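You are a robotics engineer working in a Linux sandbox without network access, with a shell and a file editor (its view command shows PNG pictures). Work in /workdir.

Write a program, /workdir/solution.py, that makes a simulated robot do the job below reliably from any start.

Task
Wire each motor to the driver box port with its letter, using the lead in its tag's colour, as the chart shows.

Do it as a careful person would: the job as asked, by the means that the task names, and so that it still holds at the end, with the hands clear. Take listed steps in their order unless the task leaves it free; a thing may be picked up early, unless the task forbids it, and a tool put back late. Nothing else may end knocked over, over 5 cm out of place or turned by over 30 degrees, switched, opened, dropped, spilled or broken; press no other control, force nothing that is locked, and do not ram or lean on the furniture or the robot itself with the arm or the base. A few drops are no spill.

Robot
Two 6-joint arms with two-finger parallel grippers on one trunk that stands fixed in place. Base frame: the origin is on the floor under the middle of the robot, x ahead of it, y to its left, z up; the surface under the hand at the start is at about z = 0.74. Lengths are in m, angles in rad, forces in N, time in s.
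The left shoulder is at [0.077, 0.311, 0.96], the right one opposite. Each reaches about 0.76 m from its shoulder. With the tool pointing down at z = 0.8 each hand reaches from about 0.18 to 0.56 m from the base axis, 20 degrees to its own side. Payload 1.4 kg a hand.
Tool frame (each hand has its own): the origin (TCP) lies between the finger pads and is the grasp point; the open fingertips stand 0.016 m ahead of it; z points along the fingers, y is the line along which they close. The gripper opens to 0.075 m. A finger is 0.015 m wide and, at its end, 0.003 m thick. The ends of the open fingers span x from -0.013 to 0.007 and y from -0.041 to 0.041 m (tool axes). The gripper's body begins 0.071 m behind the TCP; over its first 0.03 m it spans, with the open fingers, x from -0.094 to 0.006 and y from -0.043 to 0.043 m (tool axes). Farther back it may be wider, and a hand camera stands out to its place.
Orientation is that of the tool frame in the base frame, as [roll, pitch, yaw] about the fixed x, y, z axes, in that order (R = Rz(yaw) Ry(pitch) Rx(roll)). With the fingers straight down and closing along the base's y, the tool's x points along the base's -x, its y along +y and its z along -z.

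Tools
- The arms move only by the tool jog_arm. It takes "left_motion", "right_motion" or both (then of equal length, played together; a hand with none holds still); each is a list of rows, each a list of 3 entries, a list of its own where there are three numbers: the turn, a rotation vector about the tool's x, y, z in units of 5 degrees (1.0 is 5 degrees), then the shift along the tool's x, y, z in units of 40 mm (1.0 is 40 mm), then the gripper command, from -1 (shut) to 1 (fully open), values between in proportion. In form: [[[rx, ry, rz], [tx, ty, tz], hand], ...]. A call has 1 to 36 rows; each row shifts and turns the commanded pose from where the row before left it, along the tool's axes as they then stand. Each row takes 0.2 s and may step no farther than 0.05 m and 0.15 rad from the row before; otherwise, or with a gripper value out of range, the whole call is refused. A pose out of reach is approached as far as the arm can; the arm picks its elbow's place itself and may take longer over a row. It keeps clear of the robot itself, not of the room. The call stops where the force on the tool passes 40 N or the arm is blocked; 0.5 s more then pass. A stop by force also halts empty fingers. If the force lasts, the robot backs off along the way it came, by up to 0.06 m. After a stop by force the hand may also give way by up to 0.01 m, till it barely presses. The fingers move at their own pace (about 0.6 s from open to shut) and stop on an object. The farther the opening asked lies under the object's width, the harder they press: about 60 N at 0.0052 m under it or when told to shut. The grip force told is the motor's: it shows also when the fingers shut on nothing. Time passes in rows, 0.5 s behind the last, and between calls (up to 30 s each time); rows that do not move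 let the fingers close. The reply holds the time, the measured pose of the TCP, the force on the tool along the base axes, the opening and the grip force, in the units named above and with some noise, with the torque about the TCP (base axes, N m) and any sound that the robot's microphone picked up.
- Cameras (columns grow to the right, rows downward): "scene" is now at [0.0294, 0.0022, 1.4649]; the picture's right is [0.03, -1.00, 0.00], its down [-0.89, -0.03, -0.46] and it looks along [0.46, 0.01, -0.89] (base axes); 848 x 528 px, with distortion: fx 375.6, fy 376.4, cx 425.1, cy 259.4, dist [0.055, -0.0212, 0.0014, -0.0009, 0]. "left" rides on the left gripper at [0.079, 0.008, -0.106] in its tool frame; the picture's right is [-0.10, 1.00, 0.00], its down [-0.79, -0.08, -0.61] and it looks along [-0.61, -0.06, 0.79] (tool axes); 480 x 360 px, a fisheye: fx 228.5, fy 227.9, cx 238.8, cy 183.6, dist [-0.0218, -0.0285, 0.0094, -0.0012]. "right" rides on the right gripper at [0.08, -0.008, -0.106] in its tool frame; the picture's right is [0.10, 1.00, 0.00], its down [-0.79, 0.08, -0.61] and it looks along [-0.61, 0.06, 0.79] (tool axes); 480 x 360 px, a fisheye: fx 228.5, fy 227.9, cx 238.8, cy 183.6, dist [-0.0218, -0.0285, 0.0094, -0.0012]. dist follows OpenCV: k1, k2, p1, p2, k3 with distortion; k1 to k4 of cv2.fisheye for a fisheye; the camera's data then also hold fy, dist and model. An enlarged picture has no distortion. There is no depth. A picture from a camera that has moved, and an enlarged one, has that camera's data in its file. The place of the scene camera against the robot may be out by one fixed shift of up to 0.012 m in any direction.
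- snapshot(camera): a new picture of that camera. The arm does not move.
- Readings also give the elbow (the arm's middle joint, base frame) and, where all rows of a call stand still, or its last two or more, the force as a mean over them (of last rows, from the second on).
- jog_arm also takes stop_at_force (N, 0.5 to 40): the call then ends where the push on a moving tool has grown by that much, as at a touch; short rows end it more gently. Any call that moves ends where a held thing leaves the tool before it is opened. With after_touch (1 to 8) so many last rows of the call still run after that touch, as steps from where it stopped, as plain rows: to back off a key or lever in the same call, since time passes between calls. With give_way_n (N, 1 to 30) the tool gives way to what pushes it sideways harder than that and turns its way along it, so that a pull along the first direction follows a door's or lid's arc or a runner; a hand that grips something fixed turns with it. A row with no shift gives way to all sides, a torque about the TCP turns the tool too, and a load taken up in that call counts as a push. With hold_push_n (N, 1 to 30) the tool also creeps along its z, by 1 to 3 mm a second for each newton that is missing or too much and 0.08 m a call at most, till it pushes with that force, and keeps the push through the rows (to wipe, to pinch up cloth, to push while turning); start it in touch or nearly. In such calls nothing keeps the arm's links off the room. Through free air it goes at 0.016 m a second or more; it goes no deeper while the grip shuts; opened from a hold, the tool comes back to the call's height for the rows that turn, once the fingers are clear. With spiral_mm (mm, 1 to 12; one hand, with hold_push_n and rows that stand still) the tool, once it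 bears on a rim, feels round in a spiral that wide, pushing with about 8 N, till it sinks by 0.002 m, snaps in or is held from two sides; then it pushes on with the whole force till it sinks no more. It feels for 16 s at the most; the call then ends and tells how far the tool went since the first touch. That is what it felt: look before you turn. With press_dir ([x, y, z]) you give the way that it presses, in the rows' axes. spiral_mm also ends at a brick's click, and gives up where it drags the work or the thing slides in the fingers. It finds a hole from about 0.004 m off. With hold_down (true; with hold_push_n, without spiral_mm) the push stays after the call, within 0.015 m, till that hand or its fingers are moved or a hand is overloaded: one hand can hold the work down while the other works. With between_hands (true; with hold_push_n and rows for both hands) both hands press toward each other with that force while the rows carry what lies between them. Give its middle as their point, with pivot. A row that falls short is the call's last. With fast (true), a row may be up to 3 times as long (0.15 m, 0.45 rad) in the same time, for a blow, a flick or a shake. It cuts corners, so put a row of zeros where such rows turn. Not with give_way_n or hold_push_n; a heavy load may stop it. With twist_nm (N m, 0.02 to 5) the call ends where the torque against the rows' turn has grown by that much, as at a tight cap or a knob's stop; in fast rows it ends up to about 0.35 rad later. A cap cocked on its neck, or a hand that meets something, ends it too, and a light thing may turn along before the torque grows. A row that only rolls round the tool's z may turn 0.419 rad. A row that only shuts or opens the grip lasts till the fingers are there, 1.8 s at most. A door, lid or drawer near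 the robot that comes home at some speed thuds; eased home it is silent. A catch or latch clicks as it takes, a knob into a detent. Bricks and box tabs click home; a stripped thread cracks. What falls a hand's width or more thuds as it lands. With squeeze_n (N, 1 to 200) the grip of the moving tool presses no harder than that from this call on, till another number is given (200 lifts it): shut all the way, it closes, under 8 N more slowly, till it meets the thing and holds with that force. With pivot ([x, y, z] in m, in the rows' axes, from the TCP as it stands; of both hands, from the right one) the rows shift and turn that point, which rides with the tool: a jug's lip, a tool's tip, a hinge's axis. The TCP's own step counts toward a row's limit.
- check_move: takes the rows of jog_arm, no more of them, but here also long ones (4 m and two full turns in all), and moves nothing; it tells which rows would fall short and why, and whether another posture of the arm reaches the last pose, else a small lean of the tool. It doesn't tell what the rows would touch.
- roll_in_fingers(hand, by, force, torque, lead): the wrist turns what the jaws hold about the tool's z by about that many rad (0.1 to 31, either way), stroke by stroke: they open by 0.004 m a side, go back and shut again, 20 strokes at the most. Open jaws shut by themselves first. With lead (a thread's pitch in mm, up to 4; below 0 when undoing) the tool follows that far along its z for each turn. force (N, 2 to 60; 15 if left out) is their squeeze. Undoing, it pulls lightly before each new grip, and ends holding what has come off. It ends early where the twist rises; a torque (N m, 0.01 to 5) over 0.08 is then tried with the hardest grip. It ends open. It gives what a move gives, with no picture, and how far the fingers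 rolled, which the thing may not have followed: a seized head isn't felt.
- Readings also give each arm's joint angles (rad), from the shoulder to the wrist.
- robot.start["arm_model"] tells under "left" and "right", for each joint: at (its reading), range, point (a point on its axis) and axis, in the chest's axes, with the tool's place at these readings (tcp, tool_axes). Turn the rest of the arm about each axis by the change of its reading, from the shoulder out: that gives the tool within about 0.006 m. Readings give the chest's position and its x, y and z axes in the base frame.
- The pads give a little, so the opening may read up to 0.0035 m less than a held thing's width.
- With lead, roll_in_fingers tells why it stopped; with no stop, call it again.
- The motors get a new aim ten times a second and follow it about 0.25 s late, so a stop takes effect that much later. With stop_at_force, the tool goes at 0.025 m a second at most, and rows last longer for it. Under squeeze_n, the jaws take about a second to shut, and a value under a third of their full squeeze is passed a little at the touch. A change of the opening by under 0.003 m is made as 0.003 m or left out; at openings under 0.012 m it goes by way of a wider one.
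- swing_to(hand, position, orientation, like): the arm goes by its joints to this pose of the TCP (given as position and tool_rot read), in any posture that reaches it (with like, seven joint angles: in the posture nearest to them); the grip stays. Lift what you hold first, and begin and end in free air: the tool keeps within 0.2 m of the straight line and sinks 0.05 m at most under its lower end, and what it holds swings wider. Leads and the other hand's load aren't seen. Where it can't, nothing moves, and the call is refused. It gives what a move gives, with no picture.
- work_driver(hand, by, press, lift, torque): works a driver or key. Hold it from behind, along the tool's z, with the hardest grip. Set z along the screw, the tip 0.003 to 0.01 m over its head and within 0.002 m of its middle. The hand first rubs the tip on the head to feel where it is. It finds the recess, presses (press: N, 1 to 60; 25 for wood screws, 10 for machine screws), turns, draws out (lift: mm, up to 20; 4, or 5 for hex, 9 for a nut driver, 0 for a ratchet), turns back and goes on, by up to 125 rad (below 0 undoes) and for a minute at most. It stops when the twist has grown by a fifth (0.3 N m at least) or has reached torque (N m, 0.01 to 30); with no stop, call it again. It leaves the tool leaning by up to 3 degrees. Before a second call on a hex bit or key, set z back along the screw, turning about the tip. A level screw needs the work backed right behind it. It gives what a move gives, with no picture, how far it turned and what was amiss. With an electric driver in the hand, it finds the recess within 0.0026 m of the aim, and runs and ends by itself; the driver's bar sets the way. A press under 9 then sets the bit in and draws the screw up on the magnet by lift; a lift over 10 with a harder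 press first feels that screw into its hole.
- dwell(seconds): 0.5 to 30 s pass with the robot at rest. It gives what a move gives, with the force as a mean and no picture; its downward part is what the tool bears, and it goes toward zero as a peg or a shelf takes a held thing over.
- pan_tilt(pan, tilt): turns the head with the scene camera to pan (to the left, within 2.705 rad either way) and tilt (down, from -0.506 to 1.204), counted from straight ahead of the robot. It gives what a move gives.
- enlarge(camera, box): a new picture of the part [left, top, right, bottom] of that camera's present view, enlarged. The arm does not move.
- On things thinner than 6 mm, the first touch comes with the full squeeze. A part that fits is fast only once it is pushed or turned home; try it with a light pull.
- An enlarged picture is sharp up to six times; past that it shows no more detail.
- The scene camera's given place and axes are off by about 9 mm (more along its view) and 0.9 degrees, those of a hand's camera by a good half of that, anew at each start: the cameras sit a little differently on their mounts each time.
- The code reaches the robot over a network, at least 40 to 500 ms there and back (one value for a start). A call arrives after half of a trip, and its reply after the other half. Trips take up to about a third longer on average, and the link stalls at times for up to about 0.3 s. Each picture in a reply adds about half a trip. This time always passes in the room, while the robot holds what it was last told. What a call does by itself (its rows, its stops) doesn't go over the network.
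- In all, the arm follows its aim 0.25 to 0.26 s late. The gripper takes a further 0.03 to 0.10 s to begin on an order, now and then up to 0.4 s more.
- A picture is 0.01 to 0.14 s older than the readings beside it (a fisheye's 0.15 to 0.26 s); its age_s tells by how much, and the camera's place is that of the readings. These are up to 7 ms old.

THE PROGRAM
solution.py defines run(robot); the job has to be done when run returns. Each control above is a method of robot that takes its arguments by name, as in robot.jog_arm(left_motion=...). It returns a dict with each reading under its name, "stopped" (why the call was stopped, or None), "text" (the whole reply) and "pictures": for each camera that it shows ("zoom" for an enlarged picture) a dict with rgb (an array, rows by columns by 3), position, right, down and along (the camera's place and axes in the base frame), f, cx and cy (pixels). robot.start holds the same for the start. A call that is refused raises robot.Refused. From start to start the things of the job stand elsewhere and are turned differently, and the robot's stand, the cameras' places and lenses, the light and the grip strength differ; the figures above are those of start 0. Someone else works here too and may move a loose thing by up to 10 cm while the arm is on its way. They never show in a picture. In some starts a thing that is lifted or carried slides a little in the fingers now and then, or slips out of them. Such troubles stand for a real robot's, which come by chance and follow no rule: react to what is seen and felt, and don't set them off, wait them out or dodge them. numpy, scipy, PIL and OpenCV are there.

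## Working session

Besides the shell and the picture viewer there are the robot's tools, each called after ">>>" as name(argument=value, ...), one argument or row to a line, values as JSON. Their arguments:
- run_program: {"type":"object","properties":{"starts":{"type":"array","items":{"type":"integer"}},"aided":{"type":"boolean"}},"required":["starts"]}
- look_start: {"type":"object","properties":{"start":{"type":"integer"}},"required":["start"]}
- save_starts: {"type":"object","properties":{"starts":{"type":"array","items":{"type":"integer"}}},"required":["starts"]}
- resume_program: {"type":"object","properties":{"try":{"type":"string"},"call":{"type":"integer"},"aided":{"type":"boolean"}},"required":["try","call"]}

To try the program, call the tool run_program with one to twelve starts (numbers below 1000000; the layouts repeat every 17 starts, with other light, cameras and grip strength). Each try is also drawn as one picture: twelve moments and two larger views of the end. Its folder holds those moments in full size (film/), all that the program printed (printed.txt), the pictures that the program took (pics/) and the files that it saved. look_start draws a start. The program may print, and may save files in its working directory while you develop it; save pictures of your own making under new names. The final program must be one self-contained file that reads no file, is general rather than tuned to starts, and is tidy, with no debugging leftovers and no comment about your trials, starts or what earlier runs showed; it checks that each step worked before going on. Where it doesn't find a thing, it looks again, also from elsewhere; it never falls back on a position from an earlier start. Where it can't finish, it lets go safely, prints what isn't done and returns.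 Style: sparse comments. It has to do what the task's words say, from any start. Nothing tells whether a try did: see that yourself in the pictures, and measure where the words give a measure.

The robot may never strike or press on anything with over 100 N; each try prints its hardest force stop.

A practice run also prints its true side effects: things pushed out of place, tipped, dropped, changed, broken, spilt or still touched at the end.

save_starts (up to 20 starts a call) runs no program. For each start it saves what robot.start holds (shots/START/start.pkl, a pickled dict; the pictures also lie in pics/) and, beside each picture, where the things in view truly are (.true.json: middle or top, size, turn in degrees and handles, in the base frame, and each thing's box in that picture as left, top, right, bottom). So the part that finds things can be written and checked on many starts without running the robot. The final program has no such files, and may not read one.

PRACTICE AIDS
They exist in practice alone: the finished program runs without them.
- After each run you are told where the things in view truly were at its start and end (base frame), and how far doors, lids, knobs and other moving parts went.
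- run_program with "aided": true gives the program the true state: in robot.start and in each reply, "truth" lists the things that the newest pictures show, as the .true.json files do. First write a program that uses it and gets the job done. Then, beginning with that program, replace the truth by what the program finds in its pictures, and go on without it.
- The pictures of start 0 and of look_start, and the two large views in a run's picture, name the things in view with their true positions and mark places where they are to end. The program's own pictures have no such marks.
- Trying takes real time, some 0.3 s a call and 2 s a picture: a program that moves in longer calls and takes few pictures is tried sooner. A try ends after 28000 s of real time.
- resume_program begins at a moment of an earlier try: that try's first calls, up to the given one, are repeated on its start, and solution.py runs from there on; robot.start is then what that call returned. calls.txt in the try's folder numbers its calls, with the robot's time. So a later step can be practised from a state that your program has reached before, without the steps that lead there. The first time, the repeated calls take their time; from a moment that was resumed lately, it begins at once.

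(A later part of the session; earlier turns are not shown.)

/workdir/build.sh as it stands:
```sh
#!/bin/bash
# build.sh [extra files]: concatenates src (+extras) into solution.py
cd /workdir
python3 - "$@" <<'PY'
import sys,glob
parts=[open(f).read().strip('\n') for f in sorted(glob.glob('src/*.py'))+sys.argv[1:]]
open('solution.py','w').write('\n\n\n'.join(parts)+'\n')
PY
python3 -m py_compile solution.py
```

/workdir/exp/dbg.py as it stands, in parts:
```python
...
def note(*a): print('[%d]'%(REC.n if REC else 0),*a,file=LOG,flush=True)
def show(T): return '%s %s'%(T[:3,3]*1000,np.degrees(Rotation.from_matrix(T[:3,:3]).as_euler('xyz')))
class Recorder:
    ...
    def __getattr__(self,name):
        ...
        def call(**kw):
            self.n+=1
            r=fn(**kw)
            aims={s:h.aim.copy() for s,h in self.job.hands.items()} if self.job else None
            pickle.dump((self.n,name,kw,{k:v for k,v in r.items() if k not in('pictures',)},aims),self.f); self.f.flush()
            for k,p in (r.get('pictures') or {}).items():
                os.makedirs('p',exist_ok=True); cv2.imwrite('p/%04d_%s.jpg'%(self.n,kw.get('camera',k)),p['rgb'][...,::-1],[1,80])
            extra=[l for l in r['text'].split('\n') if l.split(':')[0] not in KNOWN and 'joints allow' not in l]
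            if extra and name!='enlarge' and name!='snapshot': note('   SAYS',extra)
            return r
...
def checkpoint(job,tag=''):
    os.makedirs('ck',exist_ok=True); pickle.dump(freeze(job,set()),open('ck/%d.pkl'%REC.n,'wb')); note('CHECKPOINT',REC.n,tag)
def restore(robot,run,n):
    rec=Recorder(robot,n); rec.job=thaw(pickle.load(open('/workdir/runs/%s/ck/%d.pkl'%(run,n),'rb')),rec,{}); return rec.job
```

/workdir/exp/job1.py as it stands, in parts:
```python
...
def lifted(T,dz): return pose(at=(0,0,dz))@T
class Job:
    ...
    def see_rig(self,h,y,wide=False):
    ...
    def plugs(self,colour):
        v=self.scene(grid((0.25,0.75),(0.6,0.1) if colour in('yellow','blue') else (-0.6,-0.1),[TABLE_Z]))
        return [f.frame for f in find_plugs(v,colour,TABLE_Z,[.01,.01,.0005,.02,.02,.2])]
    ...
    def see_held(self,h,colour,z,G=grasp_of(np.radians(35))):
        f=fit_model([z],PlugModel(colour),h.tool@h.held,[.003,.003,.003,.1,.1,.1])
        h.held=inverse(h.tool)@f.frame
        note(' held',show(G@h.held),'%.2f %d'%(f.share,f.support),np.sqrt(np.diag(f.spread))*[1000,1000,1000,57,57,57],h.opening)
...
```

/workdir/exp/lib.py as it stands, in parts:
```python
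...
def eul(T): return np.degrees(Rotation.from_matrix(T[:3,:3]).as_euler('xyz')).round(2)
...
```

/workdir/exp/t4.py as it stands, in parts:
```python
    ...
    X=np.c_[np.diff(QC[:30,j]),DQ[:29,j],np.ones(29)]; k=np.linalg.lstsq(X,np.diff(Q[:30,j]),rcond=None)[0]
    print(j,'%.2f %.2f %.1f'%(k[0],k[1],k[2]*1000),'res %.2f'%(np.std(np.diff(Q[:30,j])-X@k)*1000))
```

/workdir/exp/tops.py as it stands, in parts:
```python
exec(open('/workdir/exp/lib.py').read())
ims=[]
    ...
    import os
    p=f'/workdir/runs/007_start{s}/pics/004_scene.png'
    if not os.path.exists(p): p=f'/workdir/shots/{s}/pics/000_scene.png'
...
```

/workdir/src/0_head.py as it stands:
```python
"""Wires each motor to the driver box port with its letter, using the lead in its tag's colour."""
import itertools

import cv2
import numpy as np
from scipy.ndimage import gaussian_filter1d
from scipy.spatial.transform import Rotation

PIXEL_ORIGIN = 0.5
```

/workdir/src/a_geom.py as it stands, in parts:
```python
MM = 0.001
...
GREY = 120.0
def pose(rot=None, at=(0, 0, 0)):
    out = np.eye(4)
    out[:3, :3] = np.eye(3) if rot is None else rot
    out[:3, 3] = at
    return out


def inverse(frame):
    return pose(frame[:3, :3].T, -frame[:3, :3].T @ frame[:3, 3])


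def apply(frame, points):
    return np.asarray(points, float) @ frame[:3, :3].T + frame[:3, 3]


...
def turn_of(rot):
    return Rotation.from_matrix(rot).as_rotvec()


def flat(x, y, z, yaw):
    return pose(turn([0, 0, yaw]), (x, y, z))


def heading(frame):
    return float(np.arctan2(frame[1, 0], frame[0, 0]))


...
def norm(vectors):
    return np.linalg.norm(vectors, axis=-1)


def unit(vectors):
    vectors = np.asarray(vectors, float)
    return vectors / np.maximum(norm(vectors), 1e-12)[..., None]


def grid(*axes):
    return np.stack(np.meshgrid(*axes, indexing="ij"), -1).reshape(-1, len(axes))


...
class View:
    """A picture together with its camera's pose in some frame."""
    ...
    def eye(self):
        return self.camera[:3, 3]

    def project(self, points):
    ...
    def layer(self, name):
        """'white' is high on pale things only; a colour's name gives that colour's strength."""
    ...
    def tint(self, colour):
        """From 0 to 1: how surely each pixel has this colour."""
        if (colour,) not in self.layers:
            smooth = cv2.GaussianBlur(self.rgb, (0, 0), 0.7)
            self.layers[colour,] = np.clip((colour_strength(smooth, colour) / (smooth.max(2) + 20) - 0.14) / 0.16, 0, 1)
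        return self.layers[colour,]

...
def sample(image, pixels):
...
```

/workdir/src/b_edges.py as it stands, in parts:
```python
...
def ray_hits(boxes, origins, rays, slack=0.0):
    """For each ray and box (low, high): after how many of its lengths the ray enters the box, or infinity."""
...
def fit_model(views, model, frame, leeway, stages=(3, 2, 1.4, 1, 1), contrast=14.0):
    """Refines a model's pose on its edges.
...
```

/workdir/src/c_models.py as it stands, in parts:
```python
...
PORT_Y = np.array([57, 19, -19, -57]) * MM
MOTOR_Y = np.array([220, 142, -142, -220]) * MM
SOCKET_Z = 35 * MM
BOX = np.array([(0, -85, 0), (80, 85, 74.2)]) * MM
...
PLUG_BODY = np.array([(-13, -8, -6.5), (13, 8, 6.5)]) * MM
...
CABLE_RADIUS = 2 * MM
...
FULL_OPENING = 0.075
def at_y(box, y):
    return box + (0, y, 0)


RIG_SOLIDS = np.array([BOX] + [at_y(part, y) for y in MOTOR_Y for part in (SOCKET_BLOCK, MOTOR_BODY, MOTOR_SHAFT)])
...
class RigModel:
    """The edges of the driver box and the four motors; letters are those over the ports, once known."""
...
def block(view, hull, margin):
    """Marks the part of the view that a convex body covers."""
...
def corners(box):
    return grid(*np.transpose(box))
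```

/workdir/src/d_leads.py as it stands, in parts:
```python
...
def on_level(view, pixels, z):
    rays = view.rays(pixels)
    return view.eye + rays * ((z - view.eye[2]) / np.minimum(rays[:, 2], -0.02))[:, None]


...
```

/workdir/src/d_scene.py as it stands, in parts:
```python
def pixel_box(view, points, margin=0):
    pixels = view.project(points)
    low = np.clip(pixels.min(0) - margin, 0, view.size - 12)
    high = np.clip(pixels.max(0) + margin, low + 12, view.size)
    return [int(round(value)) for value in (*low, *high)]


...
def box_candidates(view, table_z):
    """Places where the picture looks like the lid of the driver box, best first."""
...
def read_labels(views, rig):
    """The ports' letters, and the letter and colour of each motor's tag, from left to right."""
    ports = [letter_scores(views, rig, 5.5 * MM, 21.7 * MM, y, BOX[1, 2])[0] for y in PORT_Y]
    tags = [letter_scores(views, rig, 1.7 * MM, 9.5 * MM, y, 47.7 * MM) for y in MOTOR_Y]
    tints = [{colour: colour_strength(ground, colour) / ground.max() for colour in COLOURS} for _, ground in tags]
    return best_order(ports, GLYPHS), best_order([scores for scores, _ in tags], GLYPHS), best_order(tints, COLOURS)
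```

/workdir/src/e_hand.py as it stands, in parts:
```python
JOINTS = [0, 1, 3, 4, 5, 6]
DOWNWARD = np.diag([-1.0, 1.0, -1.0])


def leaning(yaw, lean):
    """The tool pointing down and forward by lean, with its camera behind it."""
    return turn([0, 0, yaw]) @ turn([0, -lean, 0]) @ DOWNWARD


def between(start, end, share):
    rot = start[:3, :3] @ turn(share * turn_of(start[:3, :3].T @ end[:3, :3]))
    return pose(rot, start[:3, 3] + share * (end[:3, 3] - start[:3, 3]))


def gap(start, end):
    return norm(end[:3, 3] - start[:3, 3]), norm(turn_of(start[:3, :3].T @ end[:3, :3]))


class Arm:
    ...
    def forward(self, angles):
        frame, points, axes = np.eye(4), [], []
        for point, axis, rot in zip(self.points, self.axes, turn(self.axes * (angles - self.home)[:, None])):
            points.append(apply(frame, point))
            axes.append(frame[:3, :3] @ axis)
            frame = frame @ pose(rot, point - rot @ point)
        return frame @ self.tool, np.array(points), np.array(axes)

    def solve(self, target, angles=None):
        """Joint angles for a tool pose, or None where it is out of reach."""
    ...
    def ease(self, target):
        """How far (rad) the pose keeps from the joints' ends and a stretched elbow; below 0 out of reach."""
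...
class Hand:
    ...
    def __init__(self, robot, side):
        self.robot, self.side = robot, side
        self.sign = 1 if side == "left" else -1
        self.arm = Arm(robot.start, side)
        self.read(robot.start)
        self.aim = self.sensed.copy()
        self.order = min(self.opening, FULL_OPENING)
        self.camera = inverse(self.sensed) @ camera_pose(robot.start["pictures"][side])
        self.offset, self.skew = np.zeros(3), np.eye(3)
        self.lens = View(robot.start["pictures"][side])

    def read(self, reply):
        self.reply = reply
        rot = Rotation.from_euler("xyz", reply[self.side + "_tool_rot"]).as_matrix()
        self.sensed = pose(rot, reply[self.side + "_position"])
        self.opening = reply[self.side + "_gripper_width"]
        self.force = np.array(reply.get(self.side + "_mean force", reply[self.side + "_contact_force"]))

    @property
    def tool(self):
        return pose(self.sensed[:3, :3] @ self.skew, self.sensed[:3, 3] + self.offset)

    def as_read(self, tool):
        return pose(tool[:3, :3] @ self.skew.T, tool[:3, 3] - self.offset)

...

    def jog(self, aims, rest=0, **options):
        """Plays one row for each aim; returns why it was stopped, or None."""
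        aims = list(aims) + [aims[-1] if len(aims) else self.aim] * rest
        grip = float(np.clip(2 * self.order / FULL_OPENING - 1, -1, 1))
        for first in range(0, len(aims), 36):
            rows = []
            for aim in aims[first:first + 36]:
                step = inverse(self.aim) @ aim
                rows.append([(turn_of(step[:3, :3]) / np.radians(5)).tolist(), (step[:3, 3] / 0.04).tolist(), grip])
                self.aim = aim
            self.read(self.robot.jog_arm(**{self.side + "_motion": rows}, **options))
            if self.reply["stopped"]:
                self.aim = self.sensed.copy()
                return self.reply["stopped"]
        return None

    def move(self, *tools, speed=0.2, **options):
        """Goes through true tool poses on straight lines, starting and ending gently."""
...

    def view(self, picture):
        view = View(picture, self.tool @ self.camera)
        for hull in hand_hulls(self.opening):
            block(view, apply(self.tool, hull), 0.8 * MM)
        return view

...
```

```bash
cd /workdir; cat runs/015_start7/log.txt
```

```text
[38] TRIAL 0.0 0.0
[42]  before [-9.4 -0.3  0.2] [-0.  -0.3 -0.1] 42.3 None
[43]  touch [-4.2  0.8  0.3] [ 0.2 -0.3  0. ] 43.6 None
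[44]  spiral [-4.3 -0.1  0. ] [-0.1 -0.3 -0.1] 47.3 None
[45]  10 N [-0.2  0.7  0.6] [ 0.3 -1.1 -0.3] 48.5 None
[46]  relaxed [-6.1  2.   0.5] [-0.  -0.   0.4] 50.0 None
[46] TRIAL 2.0 0.0
[50]  before [-10.    1.    0.1] [-0.  -0.3  0.1] 53.5 None
[51]  touch [-4.5  1.4 -0.1] [-0.1 -0.4  0.1] 54.8 None
[52]  spiral [-4.4  1.3 -0.2] [-0.5 -0.3 -0.1] 58.4 None
[53]  10 N [-0.3  0.7  0.7] [-0.2 -1.1 -0.6] 59.6 None
[54]  relaxed [-4.1  1.  -0.1] [-0.4 -0.4 -0. ] 61.1 None
[54] TRIAL -2.0 0.0
[58]  before [-9.9 -3.  -0.3] [-0.2 -0.3 -0.1] 64.7 None
[59]  touch [-4.7 -1.9 -0. ] [-0.1 -0.2 -0.3] 65.9 None
[60]  spiral [-3.8 -1.2 -0.2] [-0.3 -0.3 -0.1] 69.6 None
[61]  10 N [-0.6 -0.2  0.6] [ 0.1 -0.8 -0.6] 70.8 None
[62]  relaxed [-4.  -0.6 -0.3] [-0.1 -0.2  0.2] 72.3 None
[62] TRIAL 0.0 2.0
[66]  before [-10.    0.1   1.7] [ 0.1 -0.3 -0.1] 76.0 None
[67]  touch [-5.  -0.2  2.9] [-0. -0.  0.] 77.2 None
[68]  spiral [-4.3 -0.7  0.8] [ 0.1 -0.2 -0.2] 80.9 None
[69]  10 N [-0.8  0.   1.3] [ 0.4 -0.8 -0.5] 82.1 None
[70]  relaxed [-5.7  0.2  0.6] [-0.  -0.2  0.1] 83.5 None
[70] TRIAL 0.0 -2.0
[74]  before [-9.5 -0.4 -1.9] [ 0.1 -0.3 -0.2] 87.1 None
[75]  touch [-4.1  0.7  0.4] [ 0.  -0.3 -0. ] 88.3 None
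[76]  spiral [-3.8  0.4  0.8] [-0.1 -0.2 -0.1] 92.0 None
[77]  10 N [-0.4  0.7  1.1] [ 0.2 -0.8 -0.4] 93.2 None
[78]  relaxed [-5.1  0.9  0.3] [-0.  -0.2  0.1] 94.7 None
[78] TRIAL 3.0 0.0
[82]  before [-9.9  3.3  0.9] [ 0.2 -0.3 -0.2] 98.3 None
[83]  touch [-4.7  2.9  0.4] [ 0.1 -0.2 -0.2] 99.5 None
[84]  spiral [-5.   3.1 -4.8] [-0.   0.5 -0.3] 103.2 None
[85]  10 N [-2.3  3.5 -4.5] [ 0.3 -0.4 -0.1] 104.4 None
[86]  relaxed [-5.3  3.2 -3.7] [0.1 0.4 0.3] 105.8 None
[86] TRIAL 0.0 3.0
[90]  before [-9.8  1.3  3.2] [ 0.5 -0.2  0.1] 109.4 None
[91]  touch [-4.6 -0.9  3.5] [ 0.3 -0.2  0.1] 110.7 None
[92]  spiral [-4.5 -1.8  0.8] [ 0.2  0.1 -0. ] 114.3 None
[93]  10 N [-1.8 -0.7  1.8] [ 0.5 -0.5 -0.4] 115.6 None
[94]  relaxed [-4.9 -1.2  0.4] [0.4 0.2 0. ] 117.0 None
[94] TRIAL -3.0 0.0
[98]  before [-9.1 -2.   0.4] [ 0.4 -0.3 -0.1] 120.6 None
[99]  touch [-4.8 -4.   0.4] [ 0.2 -0.2 -0.1] 121.8 None
[100]  spiral [-5.  -4.7 -3.6] [-0.1  0.1 -0.3] 125.5 None
[101]  10 N [-2.3 -4.7 -2.7] [-0.1 -0.4 -0.1] 126.7 None
[102]  relaxed [-6.3 -4.  -4.1] [-0.1  0.1  0.2] 128.2 None
[102] TRIAL 0.0 -3.0
[106]  before [-9.4 -0.3 -3. ] [ 0.2 -0.3 -0.2] 131.7 None
[107]  touch [-4.7  0.  -3. ] [-0.1 -0.2 -0.2] 133.0 None
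[108]  spiral [-4.8  0.5 -6.4] [-0.1  0.4  0.1] 136.6 None
[109]  10 N [-2.4  0.8 -5.8] [ 0.2 -0.6 -0.2] 137.9 None
[110]  relaxed [-7.8  1.1 -5.7] [-0.3  0.5  0.1] 139.5 None
[110] TRIAL 2.0 2.0
[114]  before [-9.6  3.8  2.7] [ 0.2 -0.2 -0.1] 143.2 None
[115]  touch [-4.  -0.5  1.3] [ 0.1 -0.3 -0.3] 144.4 None
[116]  spiral [-4.2 -0.7  0.9] [-0.1  0.1 -0.3] 148.1 None
[117]  10 N [-0.4 -0.2  1.1] [ 0.3 -1.  -0.4] 149.4 None
[118]  relaxed [-4.5 -0.6  0.8] [-0.1  0.   0.1] 150.8 None
[118] TRIAL -2.0 -2.0
[122]  before [-8.7 -2.  -1.5] [ 0.3 -0.3 -0.3] 154.6 None
[123]  touch [-4.8 -2.2 -1.3] [ 0.3 -0.4 -0.2] 155.8 None
[124]  spiral [-5.1 -3.9 -5.9] [ 0.   0.2 -0.3] 159.5 None
[125]  10 N [-2.6 -3.1 -4.8] [ 0.4 -0.5 -0.4] 160.8 None
[126]  relaxed [-6.1 -3.6 -5.5] [-0.1  0.4  0.2] 162.2 None
[126] TRIAL 2.0 -2.0
[130]  before [-8.8  1.8 -2.9] [ 0.1 -0.2 -0.2] 165.8 None
[131]  touch [-4.6  1.5 -0.9] [-0.  -0.2 -0.1] 167.0 None
[132]  spiral [-3.8  1.1  0.9] [-0.3 -0.2 -0.1] 170.7 None
[133]  10 N [-0.4  0.9  1.2] [ 0.2 -1.4 -0.5] 171.9 None
[134]  relaxed [-4.3  0.5  0.3] [-0.1 -0.4  0. ] 173.3 None
[134] TRIAL -2.0 2.0
[138]  before [-10.8  -2.7   1.5] [-0.   0.1 -0.2] 176.9 None
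[139]  touch [-4.8 -1.3  2.7] [-0.3  0.  -0. ] 178.1 None
[140]  spiral [-4.3 -1.   1. ] [-0.2  0.1 -0.2] 181.8 None
[141]  10 N [-0.5  0.1  1.8] [ 0.1 -0.8 -0.6] 183.0 None
[142]  relaxed [-4.2 -0.2  0.4] [-0.2 -0.2 -0.1] 184.5 None
[142] CHECKPOINT 142 
```

```bash
cd /workdir; cat > exp/e11.py <<'E'
K=np.array([80,80,80,10,10,10.])
def loaded(h,tool,force,point):
    q=h.arm.solve(h.as_read(tool)); T,P,A=h.arm.forward(q)
    tau=np.cross(A,point-h.offset-P)@force
    return h.arm.forward(q+tau/K)[0]
def run(robot):
    J=restore(robot,'015_start7',142); h=J.hands['right']; y=PORT_Y[3]; colour='green'
    seat=J.rig@pose(at=(-13*MM,y,SOCKET_Z))
    def at(back,dy=0,dz=0): return seat@pose(at=(-back,dy,dz))@inverse(h.held)
    def now(): return inverse(seat)@h.tool@h.held
    def rep(tag): note(tag,show(now()),h.reply['time_s'],h.reply.get('heard'),h.force)
    lag=np.zeros(3)
    def L(goal,F,Fz=0): return pose(at=lag)@loaded(h,goal,np.array([F,0,Fz]),apply(goal@h.held,(0.021,0,0)))
    def go(goal,g=0.7):
        nonlocal lag
        h.jog([L(goal,0)]); lag=lag+g*(goal[:3,3]-h.tool[:3,3])
    goal=at(0.002)
    h.jog([L(goal,f,-0.15*f) for f in (3,6,9,12,9,6,3,0)]); rep('12 N')
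    h.jog([L(goal,-1.5),L(goal,-3)]); rep('pull 3 unlatched')
    dy=dz=0
    def touch(dy=0,dz=0,wiggle=True):
        h.move(at(0.022,dy,dz),speed=0.1)
        go(at(0.016,dy,dz)); go(at(0.012,dy,dz)); go(at(0.009,dy,dz)); rep(' before')
        g=at(0.005,dy,dz)
        h.jog([L(g,0),L(g,1.2),L(g,2.0)]); rep(' touch')
        if wiggle:
            h.jog([L(at(0.005,dy+r*np.cos(k*1.57),dz+r*np.sin(k*1.57)),2.0) for k,r in enumerate(np.array([5,5,6,6,5,4,3,2])*MM)]+[L(g,2.0)]); rep(' wiggle')
    touch()
    h.jog([L(goal,f,-0.15*f) for f in (5,8,11,14,17,20,23,20,17,14,11,8,5,2,0)]); rep('pulse')
    if h.reply['stopped']: h.move(goal)
    h.jog([L(goal,-1.5),L(goal,-3)]); rep('pull 3')
    for f in (5,7,9,11,13,15):
        stop=h.jog([L(goal,-f)]); rep('pull %d'%f)
        if stop or now()[0,3]<-0.015: break
    if now()[0,3]<-0.015:
        z=J.see_rig(h,y,True); J.see_held(h,colour,z)
        touch(0,0.003,False); goal=at(0.002,0,0.003)
        h.jog([L(goal,f,-0.15*f) for f in (5,8,11,14,17,20,23,20,17,14,11,8,5,2,0)]); rep('rim pulse')
        h.move(at(0.03),speed=0.1); z=J.see_rig(h,y,True); J.see_held(h,colour,z)
    checkpoint(J)
E
./build.sh exp/dbg.py exp/job1.py exp/e11.py
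```

```text
(no output)
```

>>> resume_program(
  try="015_start7",
  call=142,
)

```text
start 7: the program ran to its end; ended at 217 s after 26 calls; force stops 0; side effects: rig green lead is still touched; picture: runs/016_start7/film.png
truly, at the start (base frame, m): red lead middle [0.573, -0.321, 0.743]; red plug middle [0.676, -0.314, 0.746], turned -103.0 degrees; red plug middle [0.663, -0.373, 0.746], turned -103.0 degrees; yellow lead middle [0.412, 0.503, 0.743]; yellow plug middle [0.512, 0.474, 0.746], turned -123.0 degrees; yellow plug middle [0.479, 0.424, 0.746], turned -123.0 degrees; green lead middle [0.424, -0.5, 0.743]; green plug middle [0.524, -0.474, 0.746], turned -59.0 degrees; green plug middle [0.493, -0.423, 0.746], turned -59.0 degrees; blue lead middle [0.58, 0.343, 0.743]; blue plug middle [0.677, 0.308, 0.746], turned -93.0 degrees; blue plug middle [0.681, 0.368, 0.746], turned -93.0 degrees
truly, at the end (base frame, m): red lead middle [0.573, -0.321, 0.743]; yellow lead middle [0.412, 0.503, 0.743]; yellow plug middle [0.512, 0.474, 0.746], turned -123.0 degrees; yellow plug middle [0.479, 0.424, 0.746], turned -123.0 degrees; green lead middle [0.356, -0.101, 0.751]; green plug middle [0.418, -0.216, 0.746], turned -139.0 degrees; green plug middle [0.462, -0.054, 0.773], turned -93.0 degrees; blue lead middle [0.58, 0.343, 0.743]; blue plug middle [0.677, 0.308, 0.746], turned -93.0 degrees; blue plug middle [0.681, 0.368, 0.746], turned -93.0 degrees; wiring chart middle [0.728, 0.034, 0.873], turned -98.0 degrees
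```

```bash
cd /workdir; cat runs/016_start7/log.txt
```

```text
[143] 12 N [-5.4 -1.   0.3] [-0.1  0.1 -0.1] 186.7 None [-8.6 -6.   0.8]
[144] pull 3 unlatched [-20.7  -3.   -6.8] [-0.9  3.5  0.8] 187.8 None [2.4 0.7 0.5]
[148]  before [-9.6 -0.8  0.5] [ 0.1  0.1 -0.2] 191.5 None [-2.9 -1.6  0.3]
[149]  touch [-4.1  0.1  0.9] [ 0.1 -0.2 -0.1] 192.8 None [-4.9 -1.4  0. ]
[150]  wiggle [-4.1  0.   0.9] [ 0.1 -0.  -0.3] 195.2 None [-3.3 -1.4  0.6]
[151]    SAYS ['heard: snap']
[151] pulse [1.6 1.5 0.3] [ 0.4 -0.8  0.3] 198.9 snap [-0.1 -0.9 -1.6]
[152] pull 3 [ 0.1  1.9 -0.3] [ 0.4 -0.2  0.4] 199.9 None [-2.9 -3.4  1.2]
[153] pull 5 [-1.6  1.3 -0.8] [0.3 0.1 0.2] 200.8 None [-1.7 -3.8  1.7]
[154] pull 7 [-2.5  1.1 -0.7] [0.2 0.4 0.3] 201.6 None [ 4.9 -0.8  0.1]
[155] pull 9 [-3.1  0.8 -0.2] [0.2 0.6 0.4] 202.4 None [11.4  2.8 -1.1]
[156] pull 11 [-5.7  0.7 -0.1] [-0.2  1.2  0.3] 203.3 None [13.1  3.8 -0.1]
[157]    SAYS ['heard: pop']
[157] pull 13 [-67.5 -10.3 -23.7] [-3.7 13.2  2.8] 204.2 pop [-3.5 -4.   4.9]
[158]  wide rig 0.79 [-14.8  16.1   0.8] [-1.  -5.3  0.3]
[159]  rig 1.00 31 [-19.5  10.9   5.7] [-2.4 -2.  -2.9]
[159]  held [-0.2  0.2 -0.9] [ 0.3 -0.4  0.5] 1.00 11 [2.9 3.  1.3 1.9 5.4 5.4] 0.0149
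[163]  before [-8.5 -0.7  2.9] [ 0.1  0.  -0.3] 209.6 None [-2.  -1.6  0.6]
[164]  touch [-4.1  0.1  3.5] [ 0.3 -0.4 -0.1] 211.0 None [-10.1  -4.6   1.4]
[165] rim pulse [-4.7 -0.1  2.8] [-0.3  0.4  0.3] 214.7 None [-0.9 -0.1  0.4]
[167]  wide rig 0.77 [-19.2  15.9   4.9] [-1.5 -3.4  0.3]
[168]  rig 0.73 74 [-20.1  14.9   5.9] [-1.7 -2.5 -0.6]
[168]  held [-0.2  0.1 -0.6] [0.9 1.3 0.5] 1.00 39 [1.  0.3 0.3 0.9 0.3 1.2] 0.0149
[168] CHECKPOINT 168 
```

```bash
cd /workdir
python3 - <<'E'
import re
s=open('src/e_hand.py').read()
s=s.replace('''JOINTS = [0, 1, 3, 4, 5, 6]
''','''JOINTS = [0, 1, 3, 4, 5, 6]
STIFFNESS = np.array([80.0, 80.0, 80.0, 10.0, 10.0, 10.0])  # N m per rad
''')
s=s.replace('''def leaning(yaw, lean):''','''class Setback(Exception):
    """A step did not go as planned, so the scene has to be looked at anew."""


def leaning(yaw, lean):''')
s=s.replace('''def between(start''','''def lifted(frame, height):
    return pose(at=(0, 0, height)) @ frame


def between(start''')
a=s.index('    def jog(self, aims'); b=s.index('    def view(self, picture)')
s=s[:a]+'''    def jog(self, aims, may_stop=False):
        """Plays a row for each aim, or several where one would be too long."""
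        steps = [self.aim]
        for aim in aims:
            start = steps[-1]
            count = max(1, int(np.ceil(np.max(np.divide(gap(start, aim), (0.049, 0.145))))))
            steps += [between(start, aim, (i + 1) / count) for i in range(count)]
        grip = float(np.clip(2 * self.order / FULL_OPENING - 1, -1, 1))
        for first in range(1, len(steps), 36):
            rows = []
            for aim in steps[first:first + 36]:
                step = inverse(self.aim) @ aim
                rows.append([(turn_of(step[:3, :3]) / np.radians(5)).tolist(), (step[:3, 3] / 0.04).tolist(), grip])
                self.aim = aim
            self.read(self.robot.jog_arm(**{self.side + "_motion": rows}))
            if self.reply["stopped"]:
                self.aim = self.sensed.copy()
                if may_stop:
                    return
                raise Setback(f"the {self.side} arm stopped: {self.reply['stopped']}")

    def move(self, *tools, speed=0.24):
        """Goes through true tool poses on straight lines, starting and ending gently."""
        stops = [self.aim] + [self.as_read(tool) for tool in tools]
        lengths = [max(shift / (0.2 * speed), angle / min(0.14, 0.8 * speed), 1e-6)
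                   for shift, angle in itertools.starmap(gap, zip(stops, stops[1:]))]
        marks = np.r_[0, np.cumsum(lengths)]
        count = int(np.ceil(marks[-1] + (1.5 if marks[-1] > 1 else 0)))
        pace = np.minimum(np.minimum(np.arange(count), np.arange(count)[::-1]) * 0.4 + 0.45, 1)
        aims = []
        for mark in np.cumsum(pace) / pace.sum() * marks[-1]:
            leg = min(np.searchsorted(marks, mark), len(lengths)) - 1
            aims.append(between(stops[leg], stops[leg + 1], (mark - marks[leg]) / lengths[leg]))
        self.lag = np.zeros(3)
        self.jog(aims)

    def creep(self, tool, tolerance=np.inf):
        """A short step, with the command led by as much as the soft joints have stayed behind."""
        for _ in range(4):
            goal = pose(at=self.lag) @ self.as_read(tool)
            count = int(gap(self.aim, goal)[0] / 0.015) + 1
            self.jog([between(self.aim, goal, (i + 1) / count) for i in range(count)])
            miss = tool[:3, 3] - self.tool[:3, 3]
            self.lag = np.clip(self.lag + 0.75 * miss, -0.012, 0.012)
            if norm(miss) < tolerance:
                break

    def pressing(self, tool, force, point):
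        """The aim at which the joints, bent by a force at point, leave the tool in its pose."""
        angles = self.arm.solve(self.as_read(tool))
        if angles is None:
            raise Setback("the socket is out of reach")
        _, points, axes = self.arm.forward(angles)
        torques = np.cross(axes, point - self.offset - points) @ force
        return pose(at=self.lag) @ self.arm.forward(angles + torques / STIFFNESS)[0]

    def set_opening(self, opening):
        self.order = opening
        self.jog([self.aim], may_stop=True)

    def can_reach(self, *tools):
        return all(self.arm.ease(self.as_read(tool)) > 0.12 for tool in tools)

'''+s[b:]
s=s.replace('''        self.offset, self.skew = np.zeros(3), np.eye(3)
''','''        self.offset, self.skew, self.lag = np.zeros(3), np.eye(3), np.zeros(3)
        self.held = None
''')
s=s.replace('''        self.force = np.array(reply.get(self.side + "_mean force", reply[self.side + "_contact_force"]))
''','')
open('src/e_hand.py','w').write(s)
s=open('src/0_head.py').read()
s=s.replace('from scipy.spatial.transform','from scipy.spatial import cKDTree\nfrom scipy.spatial.transform')
open('src/0_head.py','w').write(s)
E
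cat >> src/d_leads.py <<'E'


def coloured_points(view, colour, z):
    """Where the view shows a colour, if that lies at height z; about one point in each square millimetre."""
    rows, columns = np.nonzero((view.tint(colour) > 0.5) & (view.blocked < 0.01))
    if not len(rows):
        return np.zeros((0, 3))
    points = on_level(view, np.c_[columns, rows], z)
    return points[np.unique(np.round(points[:, :2] / MM), axis=0, return_index=True)[1]]


def distances(points, others):
    """How far each point lies from the nearest of others, seen from above."""
    points = np.asarray(points, float)
    if not len(others):
        return np.full(points.shape[:-1], np.inf)
    return cKDTree(np.asarray(others)[:, :2]).query(points[..., :2])[0]


def strands(points):
    """Frames on the cable's middle line, with x along it, wherever the points form one thin line."""
    if not len(points):
        return []
    tree, found = cKDTree(points), []
    for seed in points[np.unique(np.round(points[:, :2] / (5 * MM)), axis=0, return_index=True)[1]]:
        near = points[tree.query_ball_point(seed, 9 * MM)]
        if len(near) < 18:
            continue
        spread, axes = np.linalg.eigh(np.cov(near[:, :2].T))
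        if spread[0] < (2.1 * MM) ** 2 and spread[1] > (4 * MM) ** 2:
            found.append(flat(*near.mean(0), np.arctan2(axes[1, 1], axes[0, 1])))
    return found
E
cat > src/f_bench.py <<'E'
TABLE_Z = 0.74
HEAD_POSES = ((0.0, 1.03), (0.25, 0.95), (-0.25, 0.95), (0.0, 0.8))
TABLE_HALVES = [grid((-0.3, 0.32), ys, [0]) for ys in ((-0.06, 0.66), (-0.66, 0.06))]


class Lead:
    """One connection to make: its sockets (along the rig, left first) and what was last seen of its lead."""

    def __init__(self, colour, letter, sockets):
        self.colour, self.letter = colour, letter
        self.sockets, self.seated = sorted(sockets, reverse=True), []
        self.plugs, self.points = [], np.zeros((0, 3))
        self.setbacks = 0

    @property
    def empty(self):
        return [y for y in self.sockets if y not in self.seated]


class Bench:
    """The table as the head camera shows it. The rig's place in that picture defines the true frame."""

    def __init__(self, robot):
        self.robot = robot
        self.rig, self.leads = None, []

    def picture(self, points=None):
        if points is None:
            view = View(self.robot.snapshot(camera="scene")["pictures"]["scene"])
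        else:
            view = View(self.robot.enlarge(camera="scene", box=pixel_box(self.lens, points))["pictures"]["zoom"])
        view.camera = self.correction @ view.camera
        return view

    def find_rig(self, pan, tilt):
        self.robot.pan_tilt(pan=pan, tilt=tilt)
        self.correction = np.eye(4)
        self.lens = self.picture()
        leeway = [0.02] * 5 + [0.05]
        guess = box_candidates(self.lens, TABLE_Z)[0]
        view = self.picture(apply(guess, grid((-0.03, 0.1), (-0.28, 0.28), (0, 0.07))))
        fit = fit_model([view], RigModel(), guess, leeway)
        ports, motors, colours = read_labels([view], fit.frame)
        model = RigModel(ports)
        fit = fit_model([view], model, fit.frame, leeway)
        note('rig', show(fit.frame), '%.2f %d' % (fit.share, fit.support), ports, motors, colours)  #D
        if fit.share < 0.55:
            return False
        if self.rig is None:
            self.rig, self.model = flat(*fit.frame[:2, 3], TABLE_Z, heading(fit.frame)), model
            self.leads = [Lead(colour, letter, (y, PORT_Y[ports.index(letter)]))
                          for colour, letter, y in zip(colours, motors, MOTOR_Y)]
        self.correction = self.rig @ inverse(fit.frame)
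        self.lens.camera = self.correction @ self.lens.camera
        return True

    def seat(self, y):
        return self.rig @ pose(at=(-PLUG_BODY[1, 0], y, SOCKET_Z))

    def local(self, points):
        return apply(inverse(self.rig), points)

    def solids(self):
        """Boxes in the rig's frame: the rig and the plugs that sit in it, with the start of their cables."""
        stub = np.array([(-50, -8, 25), (0, 8, 42)]) * MM
        return np.array(list(RIG_SOLIDS) + [at_y(stub, y) for lead in self.leads for y in lead.seated])

    def hide_rig(self, view):
        for solid in self.solids():
            block(view, apply(self.rig, corners(solid)), 1.5 * MM)

    def hide_chart(self, view):
        """Blocks the large pale things in the view; returns the part of the table that they cover."""
        pale = ((view.layer("white") > 1.3 * GREY) & (view.blocked < 0.01)).astype(np.uint8)
        pale = cv2.morphologyEx(pale, cv2.MORPH_CLOSE, np.ones((17, 17), np.uint8))
        pale = cv2.morphologyEx(pale, cv2.MORPH_OPEN, np.ones((19, 19), np.uint8))
        view.blocked[cv2.dilate(pale, np.ones((5, 5), np.uint8)) > 0] = 1
        rows, columns = np.nonzero(pale[::5, ::5])
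        points = on_level(view, 5 * np.c_[columns, rows], TABLE_Z) if len(rows) else np.zeros((0, 3))
        return points[self.local(points)[:, 0] > BOX[1, 0] - 0.02]

    def survey(self):
        self.views = [self.picture(apply(self.rig, half)) for half in TABLE_HALVES]
        for lead in self.leads:
            lead.seated = [y for y in lead.seated if self.shows_plug(lead.colour, self.seat(y))]
        for view in self.views:
            self.hide_rig(view)
        self.chart = np.concatenate([self.hide_chart(view) for view in self.views])
        for lead in self.leads:
            points = np.concatenate([coloured_points(view, lead.colour, TABLE_Z + CABLE_RADIUS) for view in self.views])
            points = points[self.local(points)[:, 0] < 0.3]
            if len(points):
                points = points[cKDTree(points).query_ball_point(points, 6 * MM, return_length=True) > 10]
            lead.points, lead.plugs = points, []

    def shows_plug(self, colour, plug):
        view = min(self.views, key=lambda v: norm(v.project(plug[:3, 3]) - v.size / 2))
        hits = ray_hits([PLUG_BODY], apply(inverse(plug), view.eye), unit(grid((-9 * MM, -5 * MM, 0), (-4 * MM, 0, 4 * MM), [6.5 * MM]) - apply(inverse(plug), view.eye)))
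        top = apply(plug, grid(np.arange(-9, 8, 2) * MM, (-4 * MM, 0, 4 * MM), [PLUG_BODY[1, 2]]))
        share = sample(view.tint(colour), view.project(top)).mean()
        if share < 0.9: note('seated?', colour, share)  #D
        return share > 0.5

    def find_plugs(self, lead):
        leeway = [0.01, 0.01, 0.0005, 0.02, 0.02, 0.2]
        fits = [fit for view in self.views for fit in find_plugs(view, lead.colour, TABLE_Z, leeway)]
        lead.plugs = []
        for fit in sorted(fits, key=lambda fit: -fit.votes):
            if len(lead.plugs) < len(lead.empty) and all(gap(fit.frame, plug)[0] > 0.011 for plug in lead.plugs):
                lead.plugs.append(flat(*fit.frame[:2, 3], TABLE_Z + PLUG_BODY[1, 2], heading(fit.frame)))
                note('plug', lead.colour, show(inverse(self.rig) @ fit.frame), '%.2f %.2f' % (fit.share, fit.agreement))  #D

    def others(self, lead):
        return np.concatenate([other.points for other in self.leads if other is not lead])

    def clearance(self, points):
        """How near the points come to the rig, its plugs or the chart."""
        solids, local = self.solids(), self.local(points)[:, None]
        outside = np.maximum(np.maximum(solids[:, 0] - local, local - solids[:, 1]), 0)
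        return min(norm(outside).min(), distances(points, self.chart).min() - 0.008)
E
sed -i '/hits = ray_hits(\[PLUG_BODY\], apply(inverse(plug), view.eye), unit(grid/d' src/f_bench.py
cat > exp/t6.py <<'E'
exec(open('/workdir/exp/lib.py').read())
import os,sys
def note(*a): print(*a)
def show(T): return '%s %s'%((T[:3,3]*1000).round(1),eul(T))
for s in (3,5,6,15):
    print(s,sorted(os.listdir(f'/workdir/runs/007_start{s}/pics')))
for s in range(17):
    d=f'/workdir/runs/007_start{s}'
    if os.path.exists(d): print(s,open(d+'/calls.txt').read().replace('\n','; '),open(d+'/printed.txt').read()[-200:] if s in (0,1) else '')
E
python3 exp/t6.py
```

```text
3 ['000_left.json', '000_left.png', '000_right.json', '000_right.png', '000_scene.json', '000_scene.png', '004_scene.json', '004_scene.png', '005_zoom.json', '005_zoom.png', '006_zoom.json', '006_zoom.png', '007_zoom.json', '007_zoom.png']
5 ['000_left.json', '000_left.png', '000_right.json', '000_right.png', '000_scene.json', '000_scene.png', '004_scene.json', '004_scene.png', '005_zoom.json', '005_zoom.png', '006_zoom.json', '006_zoom.png', '007_zoom.json', '007_zoom.png']
6 ['000_left.json', '000_left.png', '000_right.json', '000_right.png', '000_scene.json', '000_scene.png', '004_scene.json', '004_scene.png', '005_zoom.json', '005_zoom.png', '006_zoom.json', '006_zoom.png', '007_zoom.json', '007_zoom.png']
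15 ['000_left.json', '000_left.png', '000_right.json', '000_right.png', '000_scene.json', '000_scene.png', '004_scene.json', '004_scene.png', '005_zoom.json', '005_zoom.png', '006_zoom.json', '006_zoom.png', '007_zoom.json', '007_zoom.png']
0 1 1.4 s jog_arm;      return self._answer()
           ~~~~~~~~~~~~^^
Refused: row 3 steps farther than a row can; nothing moved
Traceback (most recent call last):
  File "/workdir/exp/t6.py", line 9, in <module>
    if os.path.exists(d): print(s,open(d+'/calls.txt').read().replace('\n','; '),open(d+'/printed.txt').read()[-200:] if s in (0,1) else '')
                                  ~~~~^^^^^^^^^^^^^^^^
FileNotFoundError: [Errno 2] No such file or directory: '/workdir/runs/007_start1/calls.txt'
```

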